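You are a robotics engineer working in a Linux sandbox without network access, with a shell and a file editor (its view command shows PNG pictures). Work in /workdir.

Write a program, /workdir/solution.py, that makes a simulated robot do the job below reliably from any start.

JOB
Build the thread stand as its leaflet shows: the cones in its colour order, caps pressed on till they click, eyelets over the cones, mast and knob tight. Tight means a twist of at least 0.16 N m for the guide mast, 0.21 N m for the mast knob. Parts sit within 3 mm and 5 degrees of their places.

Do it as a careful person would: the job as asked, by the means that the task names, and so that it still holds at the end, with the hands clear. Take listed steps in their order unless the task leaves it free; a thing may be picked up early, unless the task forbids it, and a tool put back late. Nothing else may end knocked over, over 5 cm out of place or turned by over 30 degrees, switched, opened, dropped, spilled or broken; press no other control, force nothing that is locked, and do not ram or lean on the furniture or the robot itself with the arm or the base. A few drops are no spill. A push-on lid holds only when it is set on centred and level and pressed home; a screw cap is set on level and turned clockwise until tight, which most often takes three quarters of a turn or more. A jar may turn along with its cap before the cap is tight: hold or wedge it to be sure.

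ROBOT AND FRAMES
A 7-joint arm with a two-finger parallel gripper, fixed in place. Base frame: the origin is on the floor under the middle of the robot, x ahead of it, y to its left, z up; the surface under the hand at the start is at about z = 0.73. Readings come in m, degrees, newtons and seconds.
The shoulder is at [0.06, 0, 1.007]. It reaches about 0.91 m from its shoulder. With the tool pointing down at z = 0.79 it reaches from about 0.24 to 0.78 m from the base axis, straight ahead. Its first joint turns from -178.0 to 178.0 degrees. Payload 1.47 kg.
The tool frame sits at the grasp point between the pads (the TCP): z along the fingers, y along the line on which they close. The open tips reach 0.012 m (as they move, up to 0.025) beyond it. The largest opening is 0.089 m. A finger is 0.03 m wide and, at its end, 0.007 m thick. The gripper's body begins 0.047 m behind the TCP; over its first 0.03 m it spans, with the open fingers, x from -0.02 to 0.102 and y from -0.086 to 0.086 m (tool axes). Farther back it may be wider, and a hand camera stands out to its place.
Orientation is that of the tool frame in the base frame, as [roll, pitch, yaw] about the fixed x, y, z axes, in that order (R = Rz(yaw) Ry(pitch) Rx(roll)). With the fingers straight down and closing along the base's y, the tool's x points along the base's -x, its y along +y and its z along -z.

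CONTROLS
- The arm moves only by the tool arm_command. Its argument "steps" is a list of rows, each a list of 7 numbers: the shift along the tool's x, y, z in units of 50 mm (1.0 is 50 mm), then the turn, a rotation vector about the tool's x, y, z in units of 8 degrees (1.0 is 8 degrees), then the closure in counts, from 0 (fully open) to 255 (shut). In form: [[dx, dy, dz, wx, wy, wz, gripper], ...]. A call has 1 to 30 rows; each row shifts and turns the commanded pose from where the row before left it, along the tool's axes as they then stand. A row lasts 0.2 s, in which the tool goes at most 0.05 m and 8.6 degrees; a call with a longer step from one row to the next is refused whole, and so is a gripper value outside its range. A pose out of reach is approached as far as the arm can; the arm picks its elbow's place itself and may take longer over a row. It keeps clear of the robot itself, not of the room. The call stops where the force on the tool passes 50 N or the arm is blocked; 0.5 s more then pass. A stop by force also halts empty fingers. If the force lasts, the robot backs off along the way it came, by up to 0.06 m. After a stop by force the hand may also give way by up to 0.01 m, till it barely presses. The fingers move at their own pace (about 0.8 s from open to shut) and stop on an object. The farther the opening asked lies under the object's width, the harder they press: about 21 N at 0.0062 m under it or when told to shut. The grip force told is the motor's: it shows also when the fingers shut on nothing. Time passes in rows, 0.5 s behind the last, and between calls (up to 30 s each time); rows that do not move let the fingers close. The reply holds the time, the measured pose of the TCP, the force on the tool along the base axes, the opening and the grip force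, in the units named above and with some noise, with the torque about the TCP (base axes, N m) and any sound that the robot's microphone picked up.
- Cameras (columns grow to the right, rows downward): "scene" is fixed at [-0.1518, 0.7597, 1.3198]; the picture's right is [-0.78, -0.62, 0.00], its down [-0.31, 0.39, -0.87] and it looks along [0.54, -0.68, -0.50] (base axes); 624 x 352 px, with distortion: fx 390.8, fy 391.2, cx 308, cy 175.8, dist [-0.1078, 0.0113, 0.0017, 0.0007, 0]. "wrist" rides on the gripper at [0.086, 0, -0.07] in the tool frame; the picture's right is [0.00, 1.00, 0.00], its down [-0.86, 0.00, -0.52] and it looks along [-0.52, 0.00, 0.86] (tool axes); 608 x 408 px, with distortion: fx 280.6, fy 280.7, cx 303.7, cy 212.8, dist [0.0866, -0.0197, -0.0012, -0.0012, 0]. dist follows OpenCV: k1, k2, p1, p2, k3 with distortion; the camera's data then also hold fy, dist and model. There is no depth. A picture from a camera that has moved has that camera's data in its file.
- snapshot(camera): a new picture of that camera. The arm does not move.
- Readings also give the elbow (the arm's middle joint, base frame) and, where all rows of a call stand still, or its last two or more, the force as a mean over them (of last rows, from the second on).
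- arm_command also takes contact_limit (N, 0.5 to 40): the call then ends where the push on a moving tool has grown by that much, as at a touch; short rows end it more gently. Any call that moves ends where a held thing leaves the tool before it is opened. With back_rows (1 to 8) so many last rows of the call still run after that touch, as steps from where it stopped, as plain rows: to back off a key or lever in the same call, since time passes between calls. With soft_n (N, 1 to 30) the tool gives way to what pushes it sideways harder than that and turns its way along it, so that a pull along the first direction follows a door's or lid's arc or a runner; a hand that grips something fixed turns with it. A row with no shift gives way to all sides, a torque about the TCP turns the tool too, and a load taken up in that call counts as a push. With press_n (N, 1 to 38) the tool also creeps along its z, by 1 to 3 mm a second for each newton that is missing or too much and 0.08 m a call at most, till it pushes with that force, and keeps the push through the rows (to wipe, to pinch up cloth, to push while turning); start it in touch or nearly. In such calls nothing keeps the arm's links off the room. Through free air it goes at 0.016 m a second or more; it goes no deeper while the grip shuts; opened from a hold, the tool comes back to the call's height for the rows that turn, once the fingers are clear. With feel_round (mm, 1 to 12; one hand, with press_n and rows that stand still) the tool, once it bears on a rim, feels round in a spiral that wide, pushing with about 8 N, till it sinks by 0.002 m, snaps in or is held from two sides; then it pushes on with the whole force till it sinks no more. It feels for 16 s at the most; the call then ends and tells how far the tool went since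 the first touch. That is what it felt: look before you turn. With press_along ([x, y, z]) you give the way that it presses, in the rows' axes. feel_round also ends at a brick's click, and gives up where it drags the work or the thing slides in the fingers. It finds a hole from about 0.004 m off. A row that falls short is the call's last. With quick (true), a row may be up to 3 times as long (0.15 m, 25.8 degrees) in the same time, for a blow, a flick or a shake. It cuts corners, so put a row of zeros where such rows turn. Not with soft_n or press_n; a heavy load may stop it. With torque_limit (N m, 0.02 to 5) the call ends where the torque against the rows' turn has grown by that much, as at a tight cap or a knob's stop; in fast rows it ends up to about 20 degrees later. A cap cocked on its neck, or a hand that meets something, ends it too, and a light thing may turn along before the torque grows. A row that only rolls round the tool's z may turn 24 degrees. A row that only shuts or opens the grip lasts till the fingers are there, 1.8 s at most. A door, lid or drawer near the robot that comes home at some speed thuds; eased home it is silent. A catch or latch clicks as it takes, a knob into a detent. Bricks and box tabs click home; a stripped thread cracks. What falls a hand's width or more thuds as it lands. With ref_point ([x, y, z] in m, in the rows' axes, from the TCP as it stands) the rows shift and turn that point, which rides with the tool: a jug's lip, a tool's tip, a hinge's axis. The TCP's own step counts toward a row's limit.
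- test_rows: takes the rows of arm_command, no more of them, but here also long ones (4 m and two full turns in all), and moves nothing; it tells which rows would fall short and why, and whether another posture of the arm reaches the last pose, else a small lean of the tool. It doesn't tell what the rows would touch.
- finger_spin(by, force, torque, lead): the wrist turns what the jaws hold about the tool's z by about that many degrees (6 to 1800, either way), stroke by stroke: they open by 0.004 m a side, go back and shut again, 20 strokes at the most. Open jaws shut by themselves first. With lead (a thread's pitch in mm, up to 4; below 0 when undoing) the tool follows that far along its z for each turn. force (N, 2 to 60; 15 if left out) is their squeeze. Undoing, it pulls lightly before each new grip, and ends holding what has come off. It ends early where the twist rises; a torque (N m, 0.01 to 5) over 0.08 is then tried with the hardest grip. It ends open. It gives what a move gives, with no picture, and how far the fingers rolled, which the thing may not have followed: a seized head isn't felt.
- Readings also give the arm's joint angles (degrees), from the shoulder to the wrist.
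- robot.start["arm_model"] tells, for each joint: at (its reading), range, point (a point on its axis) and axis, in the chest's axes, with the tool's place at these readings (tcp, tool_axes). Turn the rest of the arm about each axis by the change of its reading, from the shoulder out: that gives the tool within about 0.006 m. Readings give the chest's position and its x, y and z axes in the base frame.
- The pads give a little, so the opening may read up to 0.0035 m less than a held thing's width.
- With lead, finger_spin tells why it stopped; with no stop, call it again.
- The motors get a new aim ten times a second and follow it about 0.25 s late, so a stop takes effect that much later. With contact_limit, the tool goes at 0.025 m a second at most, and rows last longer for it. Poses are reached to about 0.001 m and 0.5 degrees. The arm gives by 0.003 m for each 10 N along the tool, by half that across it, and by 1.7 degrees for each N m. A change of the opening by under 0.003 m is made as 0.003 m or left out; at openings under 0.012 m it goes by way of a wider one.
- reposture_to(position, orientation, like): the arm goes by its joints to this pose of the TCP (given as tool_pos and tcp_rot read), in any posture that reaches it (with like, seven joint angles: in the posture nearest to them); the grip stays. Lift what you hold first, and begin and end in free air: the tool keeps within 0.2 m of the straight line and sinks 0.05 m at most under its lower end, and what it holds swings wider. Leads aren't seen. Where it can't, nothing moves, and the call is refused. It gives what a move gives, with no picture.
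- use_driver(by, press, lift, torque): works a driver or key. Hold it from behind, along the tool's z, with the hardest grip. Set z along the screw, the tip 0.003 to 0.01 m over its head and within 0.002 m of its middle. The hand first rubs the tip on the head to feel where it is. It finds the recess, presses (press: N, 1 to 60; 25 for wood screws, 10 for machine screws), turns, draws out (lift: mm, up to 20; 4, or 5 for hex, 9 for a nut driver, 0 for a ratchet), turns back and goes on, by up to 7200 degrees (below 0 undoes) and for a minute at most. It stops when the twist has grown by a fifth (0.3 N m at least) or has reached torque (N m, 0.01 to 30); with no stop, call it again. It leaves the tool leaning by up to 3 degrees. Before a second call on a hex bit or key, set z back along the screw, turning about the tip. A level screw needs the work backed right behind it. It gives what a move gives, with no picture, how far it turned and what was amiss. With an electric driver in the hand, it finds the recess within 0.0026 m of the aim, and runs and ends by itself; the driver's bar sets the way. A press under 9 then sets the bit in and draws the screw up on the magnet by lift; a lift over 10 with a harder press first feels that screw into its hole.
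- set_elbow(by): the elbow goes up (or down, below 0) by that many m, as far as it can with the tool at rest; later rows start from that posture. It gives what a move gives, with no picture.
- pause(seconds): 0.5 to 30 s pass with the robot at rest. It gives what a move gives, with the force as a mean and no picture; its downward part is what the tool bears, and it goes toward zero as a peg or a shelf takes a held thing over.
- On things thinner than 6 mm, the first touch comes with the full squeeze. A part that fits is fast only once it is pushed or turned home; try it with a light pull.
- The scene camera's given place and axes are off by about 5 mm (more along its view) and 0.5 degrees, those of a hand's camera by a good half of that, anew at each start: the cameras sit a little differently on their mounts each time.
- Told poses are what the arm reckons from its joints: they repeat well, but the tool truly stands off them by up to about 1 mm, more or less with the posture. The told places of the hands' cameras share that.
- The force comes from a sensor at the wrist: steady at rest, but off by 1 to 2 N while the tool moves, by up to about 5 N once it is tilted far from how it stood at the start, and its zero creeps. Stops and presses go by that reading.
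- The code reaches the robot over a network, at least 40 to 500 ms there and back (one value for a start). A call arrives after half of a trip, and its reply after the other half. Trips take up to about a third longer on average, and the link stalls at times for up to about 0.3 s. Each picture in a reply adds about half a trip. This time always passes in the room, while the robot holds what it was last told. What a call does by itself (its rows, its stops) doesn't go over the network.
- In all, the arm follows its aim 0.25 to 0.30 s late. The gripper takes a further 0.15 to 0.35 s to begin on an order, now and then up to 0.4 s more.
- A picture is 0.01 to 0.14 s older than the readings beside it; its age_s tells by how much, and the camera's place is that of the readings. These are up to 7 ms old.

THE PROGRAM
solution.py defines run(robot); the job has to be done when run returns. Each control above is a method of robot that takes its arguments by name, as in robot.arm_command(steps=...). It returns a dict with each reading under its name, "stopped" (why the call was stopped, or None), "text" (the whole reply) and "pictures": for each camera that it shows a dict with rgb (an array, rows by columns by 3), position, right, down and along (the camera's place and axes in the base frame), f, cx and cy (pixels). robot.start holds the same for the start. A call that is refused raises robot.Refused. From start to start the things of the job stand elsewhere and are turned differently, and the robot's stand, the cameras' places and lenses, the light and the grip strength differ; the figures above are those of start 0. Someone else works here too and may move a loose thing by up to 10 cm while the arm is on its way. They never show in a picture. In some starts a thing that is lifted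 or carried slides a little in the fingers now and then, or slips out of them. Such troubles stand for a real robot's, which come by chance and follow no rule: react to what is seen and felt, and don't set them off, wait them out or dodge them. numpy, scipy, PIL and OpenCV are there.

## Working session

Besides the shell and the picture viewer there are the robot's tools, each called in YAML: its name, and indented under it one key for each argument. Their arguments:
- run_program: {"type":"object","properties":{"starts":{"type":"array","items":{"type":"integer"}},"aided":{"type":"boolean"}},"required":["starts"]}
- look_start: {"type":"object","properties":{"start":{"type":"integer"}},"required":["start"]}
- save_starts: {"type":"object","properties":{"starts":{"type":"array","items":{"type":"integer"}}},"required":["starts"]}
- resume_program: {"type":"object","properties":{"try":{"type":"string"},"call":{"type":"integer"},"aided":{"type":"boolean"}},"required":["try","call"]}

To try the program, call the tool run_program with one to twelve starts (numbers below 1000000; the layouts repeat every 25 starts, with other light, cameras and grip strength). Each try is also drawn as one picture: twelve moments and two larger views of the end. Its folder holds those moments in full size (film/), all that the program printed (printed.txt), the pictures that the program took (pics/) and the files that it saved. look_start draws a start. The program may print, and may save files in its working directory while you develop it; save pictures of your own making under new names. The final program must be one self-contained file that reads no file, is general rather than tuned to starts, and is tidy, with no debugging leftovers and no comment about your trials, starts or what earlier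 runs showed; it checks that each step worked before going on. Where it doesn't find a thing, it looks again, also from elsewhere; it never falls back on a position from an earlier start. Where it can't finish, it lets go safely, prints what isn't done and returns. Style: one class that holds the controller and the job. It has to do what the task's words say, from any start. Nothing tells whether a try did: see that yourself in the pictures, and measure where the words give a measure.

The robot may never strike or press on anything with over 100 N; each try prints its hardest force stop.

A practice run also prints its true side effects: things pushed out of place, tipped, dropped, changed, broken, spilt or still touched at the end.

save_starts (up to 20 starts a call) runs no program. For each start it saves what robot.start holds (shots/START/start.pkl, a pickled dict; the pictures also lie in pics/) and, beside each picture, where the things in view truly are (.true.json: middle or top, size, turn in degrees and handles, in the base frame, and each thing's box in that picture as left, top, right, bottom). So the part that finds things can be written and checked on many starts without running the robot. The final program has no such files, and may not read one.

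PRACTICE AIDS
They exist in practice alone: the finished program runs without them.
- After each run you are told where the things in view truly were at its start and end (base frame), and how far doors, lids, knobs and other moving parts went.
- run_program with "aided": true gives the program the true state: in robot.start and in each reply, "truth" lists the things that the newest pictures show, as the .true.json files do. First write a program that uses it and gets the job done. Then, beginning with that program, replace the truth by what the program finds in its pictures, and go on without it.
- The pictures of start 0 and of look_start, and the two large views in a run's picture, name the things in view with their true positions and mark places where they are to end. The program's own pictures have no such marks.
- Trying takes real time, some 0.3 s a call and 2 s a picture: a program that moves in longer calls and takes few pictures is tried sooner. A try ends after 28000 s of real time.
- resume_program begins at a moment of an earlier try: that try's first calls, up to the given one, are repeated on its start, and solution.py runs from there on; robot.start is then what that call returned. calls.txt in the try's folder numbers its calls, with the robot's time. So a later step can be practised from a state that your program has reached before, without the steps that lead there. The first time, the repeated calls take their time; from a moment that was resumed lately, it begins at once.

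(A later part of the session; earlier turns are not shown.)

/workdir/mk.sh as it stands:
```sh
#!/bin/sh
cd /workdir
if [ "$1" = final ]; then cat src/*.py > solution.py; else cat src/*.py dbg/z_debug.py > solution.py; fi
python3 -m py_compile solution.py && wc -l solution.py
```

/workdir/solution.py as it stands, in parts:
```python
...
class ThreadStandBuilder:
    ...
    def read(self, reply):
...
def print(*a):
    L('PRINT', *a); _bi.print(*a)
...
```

```bash
cat /tmp/bash_jobs.1000/d125d6a2d18d/stdout /tmp/bash_jobs.1000/d125d6a2d18d/stderr
```

```text
019_start23 cpu 86 0.89/0.88 0.85/0.86 0.95/0.84 0.86/0.83
019_start27 cpu 83 knob q0.84 t171 [ 164. -352.  -16.] 0.92/0.91 0.89/0.89 0.88/0.87 0.86/0.84
019_start30 cpu 66 0.90/0.93 0.89/0.90 0.91/0.89 0.89/0.87
019_start34 cpu 72 0.91/0.91 0.91/0.91 0.90/0.90 0.89/0.86
019_start35 cpu 70 0.92/0.91 0.89/0.90 0.96/0.86 0.87/0.86
019_start36 cpu 71 cap q0.97 t98 [-215.  303.  -18.] cap q0.96 t61 [-218.  245.  -24.] 0.92/0.94 0.91/0.91 0.91/0.90 0.90/0.89
019_start37 cpu 85 green q0.81 t0 [-85. 368. -24.] cap q0.93 t26 [-219.  306.  -32.] 0.92/0.92 0.87/0.89 0.90/0.87 0.87/0.87
019_start39 cpu 75 knob q0.79 t11 [ 140. -425.  -33.] 0.89/0.88 0.87/0.86 0.95/0.85 0.88/0.85
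019_start4 cpu 71 blue q0.85 t0 [ 62. 275. -22.] cap q0.93 t19 [-214.  365.  -33.] seat q0.82 t9 [  93. -428.  -31.] 0.91/0.90 0.91/0.90 0.93/0.85 0.84/0.84
019_start42 cpu 80 0.94/0.92 0.90/0.89 0.91/0.88 0.84/0.86
019_start46 cpu 72 blue q0.85 t0 [ 62. 275. -22.] green q0.82 t0 [-33. 367. -25.] 0.91/0.90 0.91/0.88 0.91/0.87 0.95/0.86
019_start47 cpu 74 cap q0.95 t94 [-221.  405.  -19.] 0.89/0.89 0.88/0.90 0.90/0.87 0.96/0.87
026_start0 cpu 87 blue q0.84 t0 [ 63. 275. -23.] green q0.83 t0 [-199.  238.  -23.] cap q0.97 t15 [-155.  429.  -32.] 0.94/0.93 0.92/0.91 0.90/0.89 0.89/0.88
026_start1 cpu 74 0.92/0.91 0.91/0.90 0.92/0.90 0.91/0.89
026_start11 cpu 75 cap q0.97 t98 [-218.  306.  -21.] cap q0.97 t23 [-217.  238.  -31.] 0.93/0.91 0.89/0.89 0.89/0.85 0.94/0.83
026_start6 cpu 72 green q0.85 t0 [-33. 366. -25.] 0.91/0.92 0.92/0.91 0.90/0.88 0.87/0.87
026_start8 cpu 66 yellow q0.82 t0 [ 63. 371. -26.] cap q0.97 t99 [-38. 429. -19.] seat q0.79 t11 [ 111. -432.  -34.] 0.91/0.92 0.89/0.86 0.85/0.83 0.84/0.84
026_start9 cpu 72 0.92/0.91 0.88/0.89 0.88/0.87 0.86/0.86
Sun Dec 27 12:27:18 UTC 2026

real	12m12.863s
user	23m30.909s
sys	0m27.987s
```

```bash
cd /workdir && cp -r src src_027 && ./mk.sh final && grep -nE "open\(|pickle|truth|DEBUG|/workdir" solution.py; cp solution.py final_027.py
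```

```text
1962 solution.py
```

run_program:
  starts: [43,45,49,38,40,41,44,48,52,28,32,62]

```text
start 43: the program ran to its end; ended at 1078 s after 587 calls; force stops 0; side effects: none; picture: runs/027_start43/film.png
truly, at the start (base frame, m): spool pin middle [0.648, 0.293, 0.81], turned -45.0 degrees; cone seat middle [0.674, 0.18, 0.751], turned 31.0 degrees; red thread cone middle [0.281, 0.525, 0.791], turned -68.0 degrees; spool pin middle [0.68, 0.26, 0.81], turned -45.0 degrees; cone seat middle [0.806, 0.11, 0.747], turned -31.0 degrees; yellow thread cone middle [0.24, 0.693, 0.791], turned -45.0 degrees; spool pin middle [0.713, 0.228, 0.81], turned -45.0 degrees; cone seat middle [0.808, 0.242, 0.742], turned -14.0 degrees; blue thread cone middle [0.308, 0.626, 0.791], turned -45.0 degrees; spool pin middle [0.745, 0.195, 0.81], turned -45.0 degrees; cone seat middle [0.625, -0.025, 0.751], turned -60.0 degrees; green thread cone middle [0.088, 0.472, 0.791], turned -148.0 degrees; thread guide middle [0.359, 0.288, 0.761], turned -45.0 degrees; spool cap middle [0.084, 0.672, 0.739], turned 91.0 degrees; spool cap middle [0.159, 0.418, 0.748], turned 28.0 degrees; spool cap middle [0.196, 0.51, 0.748], turned -31.0 degrees
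truly, at the end (base frame, m): cone seat middle [0.377, 0.467, 0.776], turned 79.0 degrees; red thread cone middle [0.377, 0.467, 0.82], turned -81.0 degrees; cone seat middle [0.539, 0.306, 0.776], turned 18.0 degrees; yellow thread cone middle [0.432, 0.414, 0.82], turned -110.0 degrees; cone seat middle [0.485, 0.36, 0.776], turned 62.0 degrees; blue thread cone middle [0.484, 0.36, 0.82], turned -110.0 degrees; cone seat middle [0.431, 0.414, 0.776], turned -26.0 degrees; green thread cone middle [0.539, 0.305, 0.82], turned 157.0 degrees; thread guide middle [0.481, 0.41, 0.946], turned -45.0 degrees; spool cap middle [0.485, 0.36, 0.883], turned 118.0 degrees; spool cap middle [0.538, 0.306, 0.883], turned -13.0 degrees; spool cap middle [0.377, 0.467, 0.883], turned -51.0 degrees; spool cap middle [0.431, 0.414, 0.883], turned -145.0 degrees; guide mast middle [0.5, 0.429, 0.867], turned -161.0 degrees; mast knob middle [0.5, 0.429, 0.967], turned 87.0 degrees; thread stand base middle [0.472, 0.401, 0.757], turned -45.0 degrees
The thread stand is built.

start 45: the program ran to its end; ended at 1237 s after 667 calls; force stops 0; side effects: none; picture: runs/027_start45/film.png
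truly, at the start (base frame, m): spool pin middle [0.577, 0.363, 0.81], turned -45.0 degrees; cone seat middle [0.556, 0.288, 0.751], turned 77.0 degrees; red thread cone middle [0.173, 0.626, 0.791], turned -45.0 degrees; spool pin middle [0.61, 0.331, 0.81], turned -45.0 degrees; cone seat middle [0.692, 0.327, 0.749], turned 57.0 degrees; yellow thread cone middle [0.17, 0.764, 0.791], turned -45.0 degrees; spool pin middle [0.642, 0.298, 0.81], turned -45.0 degrees; cone seat middle [0.715, 0.206, 0.751], turned -178.0 degrees; blue thread cone middle [0.237, 0.696, 0.791], turned -45.0 degrees; spool pin middle [0.675, 0.266, 0.81], turned -45.0 degrees; cone seat middle [0.523, 0.044, 0.751], turned 22.0 degrees; green thread cone middle [0.106, 0.693, 0.791], turned -45.0 degrees; thread guide middle [0.288, 0.359, 0.761], turned -45.0 degrees; spool cap middle [0.207, 0.552, 0.748], turned 164.0 degrees; spool cap middle [0.145, 0.571, 0.748], turned -159.0 degrees; spool cap middle [0.044, 0.554, 0.748], turned 127.0 degrees
truly, at the end (base frame, m): cone seat middle [0.306, 0.539, 0.776], turned 115.0 degrees; red thread cone middle [0.308, 0.54, 0.82], turned -64.0 degrees; cone seat middle [0.468, 0.377, 0.776], turned 168.0 degrees; yellow thread cone middle [0.362, 0.484, 0.82], turned -78.0 degrees; cone seat middle [0.414, 0.431, 0.776], turned -120.0 degrees; blue thread cone middle [0.414, 0.431, 0.82], turned -78.0 degrees; cone seat middle [0.361, 0.484, 0.776], turned 5.0 degrees; green thread cone middle [0.469, 0.376, 0.82], turned -86.0 degrees; thread guide middle [0.41, 0.481, 0.946], turned -45.0 degrees; spool cap middle [0.307, 0.539, 0.883], turned 159.0 degrees; spool cap middle [0.361, 0.484, 0.883], turned -161.0 degrees; spool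 cap middle [0.468, 0.377, 0.883], turned 70.0 degrees; spool cap middle [0.414, 0.431, 0.883], turned -30.0 degrees; guide mast middle [0.429, 0.5, 0.867], turned -27.0 degrees; mast knob middle [0.429, 0.5, 0.967], turned 27.0 degrees; thread stand base middle [0.402, 0.472, 0.757], turned -45.0 degrees
Trying again, as the yellow slipped out of the fingers.
Trying again, as the blue slipped out of the fingers.
Trying again, as the knob is not where it was.
The thread stand is built.

start 49: the program ran to its end; ended at 952 s after 551 calls; force stops 0; side effects: none; picture: runs/027_start49/film.png
truly, at the start (base frame, m): spool pin middle [0.565, -0.101, 0.81], turned -90.0 degrees; cone seat middle [0.502, -0.166, 0.751], turned 167.0 degrees; red thread cone middle [0.439, 0.352, 0.791], turned 167.0 degrees; spool pin middle [0.565, -0.147, 0.81], turned -90.0 degrees; cone seat middle [0.369, -0.34, 0.747], turned -113.0 degrees; yellow thread cone middle [0.56, 0.47, 0.791], turned -90.0 degrees; spool pin middle [0.565, -0.193, 0.81], turned -90.0 degrees; cone seat middle [0.55, -0.31, 0.751], turned -125.0 degrees; blue thread cone middle [0.56, 0.375, 0.791], turned -90.0 degrees; spool pin middle [0.565, -0.239, 0.81], turned -90.0 degrees; cone seat middle [0.388, -0.142, 0.751], turned -13.0 degrees; green thread cone middle [0.475, 0.438, 0.791], turned 148.0 degrees; thread guide middle [0.357, 0.1, 0.761], turned -90.0 degrees; spool cap middle [0.306, 0.504, 0.748], turned -34.0 degrees; spool cap middle [0.389, 0.465, 0.748], turned -119.0 degrees; spool cap middle [0.307, 0.37, 0.748], turned 15.0 degrees
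truly, at the end (base frame, m): cone seat middle [0.497, 0.214, 0.776], turned -143.0 degrees; red thread cone middle [0.498, 0.214, 0.82], turned 149.0 degrees; cone seat middle [0.497, -0.014, 0.776], turned -60.0 degrees; yellow thread cone middle [0.497, 0.137, 0.82], turned -98.0 degrees; cone seat middle [0.497, 0.062, 0.776], turned -78.0 degrees; blue thread cone middle [0.497, 0.063, 0.82], turned -104.0 degrees; cone seat middle [0.497, 0.138, 0.776], turned 18.0 degrees; green thread cone middle [0.498, -0.014, 0.82], turned 111.0 degrees; thread guide middle [0.529, 0.1, 0.946], turned -89.0 degrees; spool cap middle [0.497, 0.062, 0.883], turned -96.0 degrees; spool cap middle [0.497, 0.214, 0.883], turned -147.0 degrees; spool cap middle [0.497, -0.014, 0.883], turned -40.0 degrees; spool cap middle [0.497, 0.138, 0.883], turned 12.0 degrees; guide mast middle [0.557, 0.1, 0.867], turned -67.0 degrees; mast knob middle [0.557, 0.1, 0.967], turned -31.0 degrees; thread stand base middle [0.517, 0.1, 0.757], turned -90.0 degrees
The thread stand is built.

start 38: the program ran to its end; ended at 1147 s after 575 calls; force stops 0; side effects: none; picture: runs/027_start38/film.png
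truly, at the start (base frame, m): spool pin middle [0.615, -0.101, 0.81], turned -90.0 degrees; cone seat middle [0.42, -0.221, 0.751], turned 49.0 degrees; red thread cone middle [0.463, 0.366, 0.791], turned -80.0 degrees; spool pin middle [0.615, -0.147, 0.81], turned -90.0 degrees; cone seat middle [0.54, -0.154, 0.751], turned -112.0 degrees; yellow thread cone middle [0.61, 0.47, 0.791], turned -90.0 degrees; spool pin middle [0.615, -0.193, 0.81], turned -90.0 degrees; cone seat middle [0.439, -0.114, 0.751], turned 43.0 degrees; blue thread cone middle [0.61, 0.375, 0.791], turned -90.0 degrees; spool pin middle [0.615, -0.239, 0.81], turned -90.0 degrees; cone seat middle [0.517, -0.347, 0.746], turned 137.0 degrees; green thread cone middle [0.531, 0.451, 0.791], turned -10.0 degrees; thread guide middle [0.407, 0.1, 0.761], turned -90.0 degrees; spool cap middle [0.33, 0.213, 0.744], turned -175.0 degrees; spool cap middle [0.385, 0.333, 0.748], turned -168.0 degrees; spool cap middle [0.405, 0.418, 0.748], turned -90.0 degrees
truly, at the end (base frame, m): cone seat middle [0.547, 0.138, 0.776], turned 27.0 degrees; red thread cone middle [0.548, 0.213, 0.82], turned -95.0 degrees; cone seat middle [0.548, 0.214, 0.776], turned -49.0 degrees; yellow thread cone middle [0.547, 0.138, 0.82], turned -106.0 degrees; cone seat middle [0.547, 0.062, 0.776], turned 70.0 degrees; blue thread cone middle [0.548, 0.061, 0.82], turned -107.0 degrees; cone seat middle [0.547, -0.014, 0.776], turned 172.0 degrees; green thread cone middle [0.547, -0.013, 0.82], turned -46.0 degrees; thread guide middle [0.579, 0.1, 0.946], turned -89.0 degrees; spool cap middle [0.547, 0.138, 0.883], turned 168.0 degrees; spool cap middle [0.547, -0.014, 0.883], turned 143.0 degrees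; spool cap middle [0.547, 0.062, 0.883], turned -120.0 degrees; spool cap middle [0.547, 0.214, 0.883], turned -152.0 degrees; guide mast middle [0.607, 0.1, 0.867], turned 164.0 degrees; mast knob middle [0.607, 0.1, 0.967], turned 38.0 degrees; thread stand base middle [0.568, 0.1, 0.757], turned -90.0 degrees
The thread stand is built.

start 40: the program ran to its end; ended at 1142 s after 588 calls; force stops 0; side effects: none; picture: runs/027_start40/film.png
truly, at the start (base frame, m): spool pin middle [0.577, 0.363, 0.81], turned -45.0 degrees; cone seat middle [0.742, 0.238, 0.751], turned -4.0 degrees; red thread cone middle [0.174, 0.651, 0.791], turned 56.0 degrees; spool pin middle [0.61, 0.331, 0.81], turned -45.0 degrees; cone seat middle [0.689, 0.124, 0.742], turned 148.0 degrees; yellow thread cone middle [0.17, 0.764, 0.791], turned -45.0 degrees; spool pin middle [0.642, 0.298, 0.81], turned -45.0 degrees; cone seat middle [0.489, 0.263, 0.751], turned -141.0 degrees; blue thread cone middle [0.115, 0.558, 0.791], turned 20.0 degrees; spool pin middle [0.675, 0.266, 0.81], turned -45.0 degrees; cone seat middle [0.533, 0.122, 0.751], turned 52.0 degrees; green thread cone middle [0.106, 0.693, 0.791], turned -45.0 degrees; thread guide middle [0.288, 0.359, 0.761], turned -45.0 degrees; spool cap middle [0.176, 0.493, 0.748], turned -120.0 degrees; spool cap middle [-0.018, 0.573, 0.748], turned -136.0 degrees; spool cap middle [0.037, 0.538, 0.748], turned 3.0 degrees
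truly, at the end (base frame, m): cone seat middle [0.468, 0.377, 0.776], turned 54.0 degrees; red thread cone middle [0.306, 0.539, 0.82], turned 45.0 degrees; cone seat middle [0.414, 0.431, 0.776], turned -115.0 degrees; yellow thread cone middle [0.36, 0.484, 0.82], turned -109.0 degrees; cone seat middle [0.307, 0.538, 0.776], turned -111.0 degrees; blue thread cone middle [0.414, 0.431, 0.82], turned -51.0 degrees; cone seat middle [0.361, 0.484, 0.776], turned 25.0 degrees; green thread cone middle [0.468, 0.377, 0.82], turned -71.0 degrees; thread guide middle [0.411, 0.48, 0.946], turned -44.0 degrees; spool cap middle [0.307, 0.538, 0.883], turned -127.0 degrees; spool cap middle [0.36, 0.484, 0.883], turned -172.0 degrees; spool cap middle [0.414, 0.431, 0.883], turned 16.0 degrees; spool cap middle [0.468, 0.377, 0.883], turned 51.0 degrees; guide mast middle [0.43, 0.5, 0.867], turned -160.0 degrees; mast knob middle [0.43, 0.5, 0.967], turned 39.0 degrees; thread stand base middle [0.402, 0.472, 0.757], turned -45.0 degrees
Trying again, as the cap is not where it was.
The thread stand is built.

start 41: the program ran to its end; ended at 1083 s after 587 calls; force stops 0; side effects: none; picture: runs/027_start41/film.png
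truly, at the start (base frame, m): spool pin middle [0.648, 0.293, 0.81], turned -45.0 degrees; cone seat middle [0.809, 0.108, 0.747], turned 79.0 degrees; red thread cone middle [0.244, 0.555, 0.791], turned -45.0 degrees; spool pin middle [0.68, 0.26, 0.81], turned -45.0 degrees; cone seat middle [0.687, 0.069, 0.751], turned 28.0 degrees; yellow thread cone middle [0.109, 0.556, 0.791], turned -138.0 degrees; spool pin middle [0.713, 0.228, 0.81], turned -45.0 degrees; cone seat middle [0.591, 0.194, 0.751], turned -4.0 degrees; blue thread cone middle [0.308, 0.626, 0.791], turned -45.0 degrees; spool pin middle [0.745, 0.195, 0.81], turned -45.0 degrees; cone seat middle [0.643, -0.014, 0.751], turned 42.0 degrees; green thread cone middle [0.177, 0.622, 0.791], turned -45.0 degrees; thread guide middle [0.359, 0.288, 0.761], turned -45.0 degrees; spool cap middle [0.1, 0.64, 0.744], turned -164.0 degrees; spool cap middle [0.23, 0.479, 0.748], turned 31.0 degrees; spool cap middle [0.162, 0.439, 0.748], turned -71.0 degrees
truly, at the end (base frame, m): cone seat middle [0.538, 0.307, 0.776], turned 90.0 degrees; red thread cone middle [0.378, 0.467, 0.82], turned -65.0 degrees; cone seat middle [0.431, 0.414, 0.776], turned 106.0 degrees; yellow thread cone middle [0.431, 0.414, 0.82], turned -176.0 degrees; cone seat middle [0.377, 0.468, 0.776], turned 30.0 degrees; blue thread cone middle [0.484, 0.361, 0.82], turned -102.0 degrees; cone seat middle [0.485, 0.36, 0.776], turned 154.0 degrees; green thread cone middle [0.538, 0.307, 0.82], turned -115.0 degrees; thread guide middle [0.481, 0.41, 0.946], turned -45.0 degrees; spool cap middle [0.485, 0.36, 0.883], turned 134.0 degrees; spool cap middle [0.377, 0.468, 0.883], turned -3.0 degrees; spool cap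 middle [0.538, 0.306, 0.883], turned -57.0 degrees; spool cap middle [0.431, 0.414, 0.883], turned -112.0 degrees; guide mast middle [0.5, 0.429, 0.867], turned -167.0 degrees; mast knob middle [0.5, 0.429, 0.967], turned 151.0 degrees; thread stand base middle [0.472, 0.402, 0.757], turned -45.0 degrees
The thread stand is built.

start 44: the program ran to its end; ended at 1144 s after 581 calls; force stops 0; side effects: none; picture: runs/027_start44/film.png
truly, at the start (base frame, m): spool pin middle [0.577, 0.363, 0.81], turned -45.0 degrees; cone seat middle [0.59, 0.25, 0.751], turned -39.0 degrees; red thread cone middle [0.129, 0.605, 0.791], turned -126.0 degrees; spool pin middle [0.61, 0.331, 0.81], turned -45.0 degrees; cone seat middle [0.413, 0.181, 0.751], turned -31.0 degrees; yellow thread cone middle [0.17, 0.764, 0.791], turned -45.0 degrees; spool pin middle [0.642, 0.298, 0.81], turned -45.0 degrees; cone seat middle [0.67, 0.162, 0.751], turned 148.0 degrees; blue thread cone middle [0.237, 0.697, 0.791], turned -45.0 degrees; spool pin middle [0.675, 0.266, 0.81], turned -45.0 degrees; cone seat middle [0.761, 0.253, 0.749], turned -128.0 degrees; green thread cone middle [0.08, 0.678, 0.791], turned 30.0 degrees; thread guide middle [0.288, 0.359, 0.761], turned -45.0 degrees; spool cap middle [0.163, 0.376, 0.744], turned 63.0 degrees; spool cap middle [0.088, 0.522, 0.748], turned 88.0 degrees; spool cap middle [0.049, 0.57, 0.748], turned -119.0 degrees
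truly, at the end (base frame, m): cone seat middle [0.307, 0.538, 0.776], turned -6.0 degrees; red thread cone middle [0.308, 0.538, 0.82], turned -140.0 degrees; cone seat middle [0.414, 0.43, 0.776], turned 5.0 degrees; yellow thread cone middle [0.361, 0.484, 0.82], turned -79.0 degrees; cone seat middle [0.361, 0.484, 0.776], turned 179.0 degrees; blue thread cone middle [0.413, 0.43, 0.82], turned -69.0 degrees; cone seat middle [0.468, 0.377, 0.776], turned -18.0 degrees; green thread cone middle [0.468, 0.376, 0.82], turned -14.0 degrees; thread guide middle [0.41, 0.48, 0.946], turned -45.0 degrees; spool cap middle [0.468, 0.377, 0.883], turned 11.0 degrees; spool cap middle [0.36, 0.484, 0.883], turned 59.0 degrees; spool cap middle [0.307, 0.538, 0.883], turned -130.0 degrees; spool cap middle [0.414, 0.43, 0.883], turned -84.0 degrees; guide mast middle [0.429, 0.5, 0.867], turned -163.0 degrees; mast knob middle [0.429, 0.5, 0.967], turned 7.0 degrees; thread stand base middle [0.401, 0.472, 0.757], turned -45.0 degrees
The thread stand is built.

start 48: the program ran to its end; ended at 1276 s after 617 calls; force stops 0; side effects: none; picture: runs/027_start48/film.png
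truly, at the start (base frame, m): spool pin middle [0.577, 0.293, 0.81], turned -45.0 degrees; cone seat middle [0.567, 0.178, 0.751], turned -66.0 degrees; red thread cone middle [0.213, 0.53, 0.791], turned 145.0 degrees; spool pin middle [0.61, 0.26, 0.81], turned -45.0 degrees; cone seat middle [0.789, 0.176, 0.747], turned 143.0 degrees; yellow thread cone middle [0.165, 0.7, 0.791], turned 36.0 degrees; spool pin middle [0.642, 0.228, 0.81], turned -45.0 degrees; cone seat middle [0.424, 0.073, 0.751], turned 121.0 degrees; blue thread cone middle [0.237, 0.626, 0.791], turned -45.0 degrees; spool pin middle [0.675, 0.195, 0.81], turned -45.0 degrees; cone seat middle [0.566, -0.023, 0.751], turned 54.0 degrees; green thread cone middle [0.106, 0.622, 0.791], turned -45.0 degrees; thread guide middle [0.288, 0.288, 0.761], turned -45.0 degrees; spool cap middle [0.165, 0.396, 0.748], turned 15.0 degrees; spool cap middle [0.074, 0.532, 0.748], turned 58.0 degrees; spool cap middle [0.03, 0.492, 0.748], turned -24.0 degrees
truly, at the end (base frame, m): cone seat middle [0.307, 0.468, 0.776], turned -8.0 degrees; red thread cone middle [0.308, 0.468, 0.82], turned 129.0 degrees; cone seat middle [0.468, 0.306, 0.776], turned 24.0 degrees; yellow thread cone middle [0.36, 0.414, 0.82], turned 12.0 degrees; cone seat middle [0.414, 0.36, 0.776], turned 116.0 degrees; blue thread cone middle [0.414, 0.36, 0.82], turned -82.0 degrees; cone seat middle [0.36, 0.414, 0.776], turned 86.0 degrees; green thread cone middle [0.468, 0.306, 0.82], turned -120.0 degrees; thread guide middle [0.41, 0.41, 0.946], turned -45.0 degrees; spool cap middle [0.307, 0.468, 0.883], turned 3.0 degrees; spool cap middle [0.36, 0.414, 0.883], turned 22.0 degrees; spool cap middle [0.414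, 0.36, 0.883], turned -75.0 degrees; spool cap middle [0.467, 0.306, 0.883], turned -99.0 degrees; guide mast middle [0.429, 0.429, 0.867], turned -160.0 degrees; mast knob middle [0.429, 0.429, 0.967], turned 175.0 degrees; thread stand base middle [0.402, 0.401, 0.757], turned -45.0 degrees
Trying again, as the seat slipped out of the fingers.
Trying again, as the cap slipped out of the fingers.
The thread stand is built.

start 52: the program ran to its end; ended at 1402 s after 754 calls; force stops 0; side effects: none; picture: runs/027_start52/film.png
truly, at the start (base frame, m): spool pin middle [0.615, -0.051, 0.81], turned -90.0 degrees; cone seat middle [0.563, -0.288, 0.747], turned -68.0 degrees; red thread cone middle [0.477, 0.436, 0.791], turned 50.0 degrees; spool pin middle [0.615, -0.097, 0.81], turned -90.0 degrees; cone seat middle [0.551, -0.132, 0.751], turned -19.0 degrees; yellow thread cone middle [0.61, 0.52, 0.791], turned -90.0 degrees; spool pin middle [0.615, -0.143, 0.81], turned -90.0 degrees; cone seat middle [0.437, -0.122, 0.751], turned -109.0 degrees; blue thread cone middle [0.61, 0.425, 0.791], turned -90.0 degrees; spool pin middle [0.615, -0.189, 0.81], turned -90.0 degrees; cone seat middle [0.383, -0.213, 0.751], turned 140.0 degrees; green thread cone middle [0.515, 0.515, 0.791], turned -90.0 degrees; thread guide middle [0.407, 0.15, 0.761], turned -90.0 degrees; spool cap middle [0.403, 0.546, 0.748], turned -92.0 degrees; spool cap middle [0.352, 0.472, 0.748], turned 29.0 degrees; spool cap middle [0.405, 0.468, 0.748], turned -90.0 degrees
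truly, at the end (base frame, m): cone seat middle [0.547, 0.037, 0.776], turned -34.0 degrees; red thread cone middle [0.548, 0.265, 0.82], turned 32.0 degrees; cone seat middle [0.547, 0.265, 0.776], turned 41.0 degrees; yellow thread cone middle [0.546, 0.189, 0.82], turned -126.0 degrees; cone seat middle [0.547, 0.189, 0.776], turned -102.0 degrees; blue thread cone middle [0.546, 0.113, 0.82], turned -101.0 degrees; cone seat middle [0.547, 0.113, 0.776], turned -166.0 degrees; green thread cone middle [0.547, 0.038, 0.82], turned -141.0 degrees; thread guide middle [0.58, 0.15, 0.946], turned -89.0 degrees; spool cap middle [0.546, 0.113, 0.883], turned 173.0 degrees; spool cap middle [0.547, 0.265, 0.883], turned -29.0 degrees; spool cap middle [0.547, 0.189, 0.883], turned -117.0 degrees; spool cap middle [0.547, 0.037, 0.883], turned -125.0 degrees; guide mast middle [0.607, 0.15, 0.867], turned -59.0 degrees; mast knob middle [0.607, 0.15, 0.967], turned 134.0 degrees; thread stand base middle [0.568, 0.15, 0.757], turned -90.0 degrees
Trying again, as the knob would not go on.
The thread stand is built.

start 28: the program ran to its end; ended at 957 s after 565 calls; force stops 0; side effects: none; picture: runs/027_start28/film.png
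truly, at the start (base frame, m): spool pin middle [0.612, 0.257, 0.81], turned -45.0 degrees; cone seat middle [0.606, -0.053, 0.751], turned -41.0 degrees; red thread cone middle [0.209, 0.52, 0.791], turned -45.0 degrees; spool pin middle [0.645, 0.225, 0.81], turned -45.0 degrees; cone seat middle [0.652, 0.147, 0.751], turned -51.0 degrees; yellow thread cone middle [0.205, 0.658, 0.791], turned -45.0 degrees; spool pin middle [0.677, 0.192, 0.81], turned -45.0 degrees; cone seat middle [0.451, 0.068, 0.751], turned 113.0 degrees; blue thread cone middle [0.272, 0.59, 0.791], turned -45.0 degrees; spool pin middle [0.71, 0.16, 0.81], turned -45.0 degrees; cone seat middle [0.56, 0.013, 0.751], turned 63.0 degrees; green thread cone middle [0.141, 0.587, 0.791], turned -45.0 degrees; thread guide middle [0.324, 0.253, 0.761], turned -45.0 degrees; spool cap middle [0.214, 0.419, 0.748], turned 48.0 degrees; spool cap middle [0.095, 0.456, 0.748], turned -71.0 degrees; spool cap middle [0.097, 0.527, 0.748], turned 151.0 degrees
truly, at the end (base frame, m): cone seat middle [0.395, 0.379, 0.776], turned -18.0 degrees; red thread cone middle [0.341, 0.433, 0.82], turned -60.0 degrees; cone seat middle [0.342, 0.433, 0.776], turned -5.0 degrees; yellow thread cone middle [0.396, 0.38, 0.82], turned -26.0 degrees; cone seat middle [0.503, 0.271, 0.776], turned 132.0 degrees; blue thread cone middle [0.449, 0.327, 0.82], turned -110.0 degrees; cone seat middle [0.449, 0.326, 0.776], turned 93.0 degrees; green thread cone middle [0.503, 0.272, 0.82], turned -79.0 degrees; thread guide middle [0.446, 0.374, 0.946], turned -45.0 degrees; spool cap middle [0.342, 0.432, 0.883], turned 31.0 degrees; spool cap middle [0.395, 0.379, 0.883], turned -123.0 degrees; spool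 cap middle [0.449, 0.326, 0.883], turned 100.0 degrees; spool cap middle [0.503, 0.271, 0.883], turned 139.0 degrees; guide mast middle [0.465, 0.394, 0.867], turned -33.0 degrees; mast knob middle [0.465, 0.394, 0.967], turned -136.0 degrees; thread stand base middle [0.437, 0.366, 0.757], turned -45.0 degrees
The thread stand is built.

start 32: the program ran to its end; ended at 1293 s after 620 calls; force stops 0; side effects: none; picture: runs/027_start32/film.png
truly, at the start (base frame, m): spool pin middle [0.615, -0.101, 0.81], turned -90.0 degrees; cone seat middle [0.443, -0.216, 0.751], turned -178.0 degrees; red thread cone middle [0.527, 0.394, 0.791], turned 99.0 degrees; spool pin middle [0.615, -0.147, 0.81], turned -90.0 degrees; cone seat middle [0.656, -0.326, 0.749], turned -97.0 degrees; yellow thread cone middle [0.646, 0.478, 0.791], turned -97.0 degrees; spool pin middle [0.615, -0.193, 0.81], turned -90.0 degrees; cone seat middle [0.357, -0.199, 0.751], turned -179.0 degrees; blue thread cone middle [0.61, 0.375, 0.791], turned -90.0 degrees; spool pin middle [0.615, -0.239, 0.81], turned -90.0 degrees; cone seat middle [0.367, -0.31, 0.751], turned 115.0 degrees; green thread cone middle [0.385, 0.325, 0.791], turned 2.0 degrees; thread guide middle [0.407, 0.1, 0.761], turned -90.0 degrees; spool cap middle [0.587, 0.495, 0.748], turned 81.0 degrees; spool cap middle [0.376, 0.469, 0.748], turned 111.0 degrees; spool cap middle [0.39, 0.401, 0.748], turned 1.0 degrees
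truly, at the end (base frame, m): cone seat middle [0.548, 0.214, 0.776], turned -133.0 degrees; red thread cone middle [0.548, 0.214, 0.82], turned 98.0 degrees; cone seat middle [0.548, -0.014, 0.776], turned -95.0 degrees; yellow thread cone middle [0.547, 0.138, 0.82], turned -132.0 degrees; cone seat middle [0.547, 0.138, 0.776], turned -145.0 degrees; blue thread cone middle [0.548, 0.063, 0.82], turned -123.0 degrees; cone seat middle [0.547, 0.062, 0.776], turned 135.0 degrees; green thread cone middle [0.548, -0.014, 0.82], turned -46.0 degrees; thread guide middle [0.58, 0.1, 0.946], turned -90.0 degrees; spool cap middle [0.547, 0.062, 0.883], turned 42.0 degrees; spool cap middle [0.548, -0.014, 0.883], turned 67.0 degrees; spool cap middle [0.547, 0.214, 0.883], turned -12.0 degrees; spool cap middle [0.547, 0.138, 0.883], turned -39.0 degrees; guide mast middle [0.607, 0.1, 0.867], turned -59.0 degrees; mast knob middle [0.607, 0.1, 0.967], turned -91.0 degrees; thread stand base middle [0.568, 0.1, 0.757], turned -90.0 degrees
Trying again, as the seat slipped out of the fingers.
Trying again, as the blue slipped out of the fingers.
Trying again, as the cap slipped out of the fingers.
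The thread stand is built.

start 62: the program ran to its end; ended at 1042 s after 568 calls; force stops 0; side effects: none; picture: runs/027_start62/film.png
truly, at the start (base frame, m): spool pin middle [0.648, 0.293, 0.81], turned -45.0 degrees; cone seat middle [0.601, -0.003, 0.751], turned 132.0 degrees; red thread cone middle [0.218, 0.553, 0.791], turned -177.0 degrees; spool pin middle [0.68, 0.26, 0.81], turned -45.0 degrees; cone seat middle [0.647, 0.1, 0.751], turned 156.0 degrees; yellow thread cone middle [0.24, 0.693, 0.791], turned -45.0 degrees; spool pin middle [0.713, 0.228, 0.81], turned -45.0 degrees; cone seat middle [0.53, 0.141, 0.751], turned -45.0 degrees; blue thread cone middle [0.308, 0.626, 0.791], turned -45.0 degrees; spool pin middle [0.745, 0.195, 0.81], turned -45.0 degrees; cone seat middle [0.781, 0.25, 0.747], turned 180.0 degrees; green thread cone middle [0.137, 0.587, 0.791], turned -38.0 degrees; thread guide middle [0.359, 0.288, 0.761], turned -45.0 degrees; spool cap middle [0.02, 0.559, 0.744], turned 68.0 degrees; spool cap middle [0.174, 0.47, 0.748], turned -45.0 degrees; spool cap middle [0.189, 0.651, 0.748], turned -87.0 degrees
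truly, at the end (base frame, m): cone seat middle [0.377, 0.468, 0.776], turned -174.0 degrees; red thread cone middle [0.378, 0.468, 0.82], turned 172.0 degrees; cone seat middle [0.431, 0.414, 0.776], turned -105.0 degrees; yellow thread cone middle [0.43, 0.413, 0.82], turned -106.0 degrees; cone seat middle [0.484, 0.361, 0.776], turned -51.0 degrees; blue thread cone middle [0.485, 0.36, 0.82], turned -107.0 degrees; cone seat middle [0.538, 0.306, 0.776], turned -69.0 degrees; green thread cone middle [0.539, 0.306, 0.82], turned -88.0 degrees; thread guide middle [0.481, 0.41, 0.946], turned -45.0 degrees; spool cap middle [0.538, 0.306, 0.883], turned 9.0 degrees; spool cap middle [0.431, 0.414, 0.883], turned -58.0 degrees; spool cap middle [0.377, 0.468, 0.883], turned -93.0 degrees; spool cap middle [0.484, 0.36, 0.883], turned 111.0 degrees; guide mast middle [0.5, 0.429, 0.867], turned -164.0 degrees; mast knob middle [0.5, 0.429, 0.967], turned 9.0 degrees; thread stand base middle [0.472, 0.401, 0.757], turned -45.0 degrees
The thread stand is built.
```

```bash
cd /workdir && cmp solution.py final_027.py && echo same && python -c "import ast;ast.parse(open('solution.py').read());print('ok')" && wc -l solution.py && ls runs | grep 027 && ls runs/027_start52 && grep -n "open(\|pickle\|truth\|np.load\|imread" solution.py
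```

```text
same
ok
1962 solution.py
027_start28
027_start32
027_start38
027_start40
027_start41
027_start43
027_start44
027_start45
027_start48
027_start49
027_start52
027_start62
calls.txt
film
film.png
pics
printed.txt
solution.py
```

View /workdir/runs/027_start32/film.png

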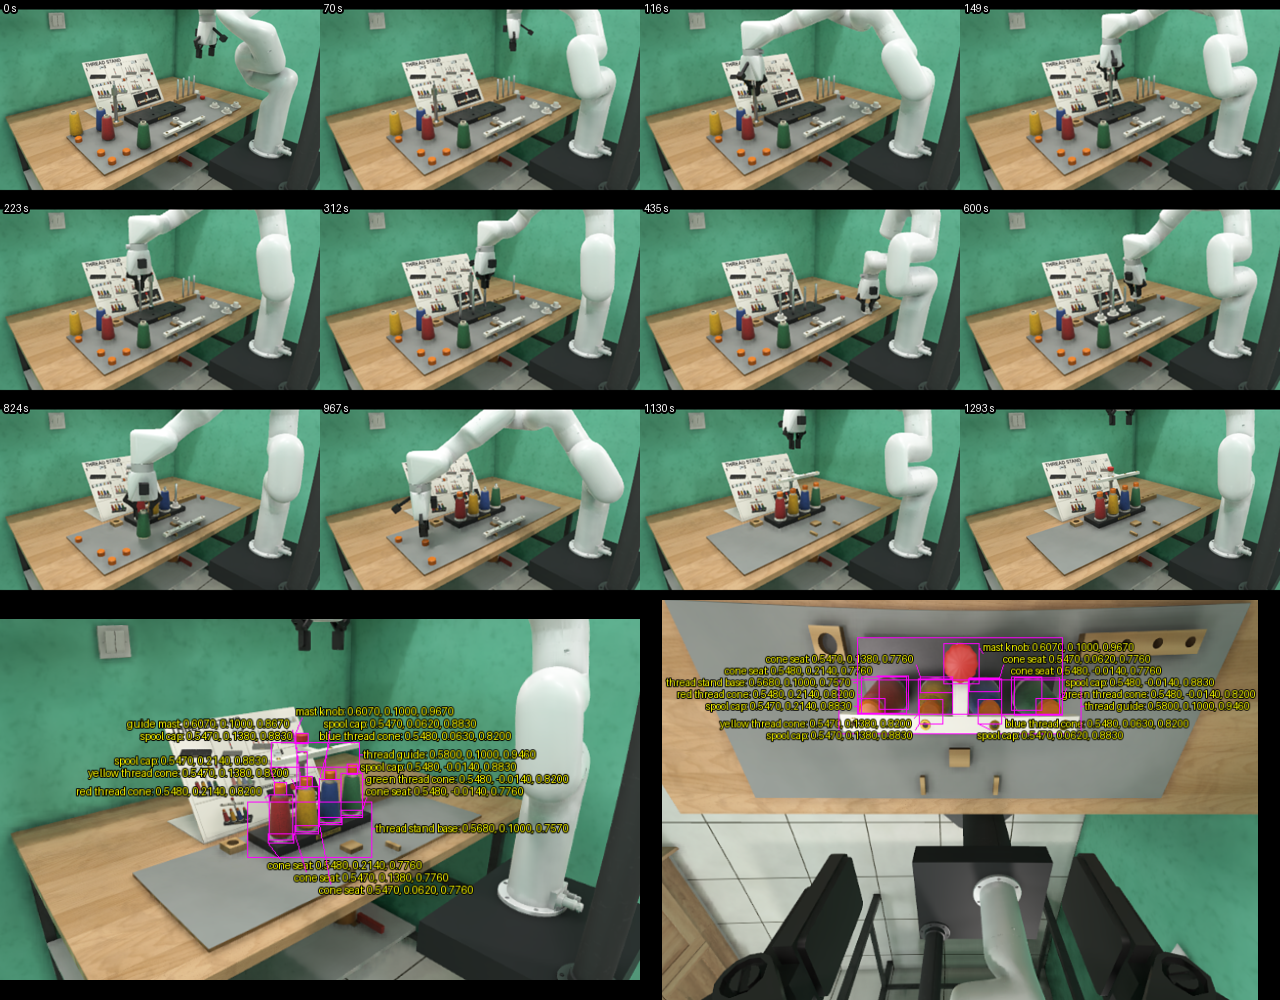

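```bash
cd /workdir && for d in runs/027_start*; do echo "== $d"; cat $d/printed.txt | cut -c1-200; cmp $d/solution.py solution.py; done; grep -n "finger_spin" runs/027_start52/calls.txt | tail -12 | cut -c1-400; grep -n "would not go on" solution.py
```

```text
== runs/027_start28
The thread stand is built.
== runs/027_start32
Trying again, as the seat slipped out of the fingers.
Trying again, as the blue slipped out of the fingers.
Trying again, as the cap slipped out of the fingers.
The thread stand is built.
== runs/027_start38
The thread stand is built.
== runs/027_start40
Trying again, as the cap is not where it was.
The thread stand is built.
== runs/027_start41
The thread stand is built.
== runs/027_start43
The thread stand is built.
== runs/027_start44
The thread stand is built.
== runs/027_start45
Trying again, as the yellow slipped out of the fingers.
Trying again, as the blue slipped out of the fingers.
Trying again, as the knob is not where it was.
The thread stand is built.
== runs/027_start48
Trying again, as the seat slipped out of the fingers.
Trying again, as the cap slipped out of the fingers.
The thread stand is built.
== runs/027_start49
The thread stand is built.
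== runs/027_start52
Trying again, as the knob would not go on.
The thread stand is built.
== runs/027_start62
The thread stand is built.
73:73 189.6 s finger_spin
735:735 1372.7 s finger_spin
1807:        raise RuntimeError(f'the {part.kind} would not go on')
```

View /workdir/runs/027_start52/film.png

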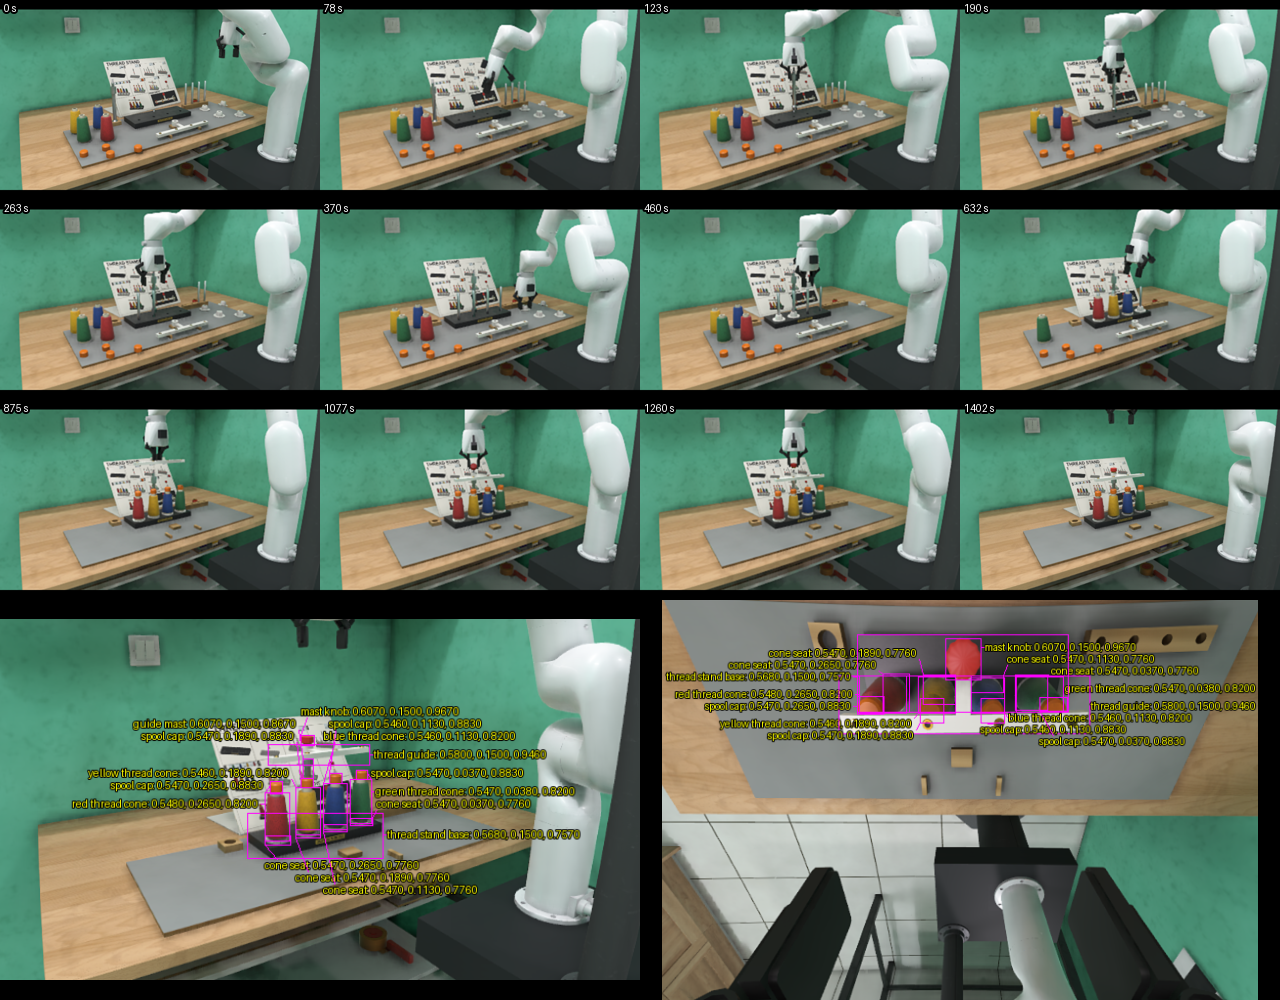

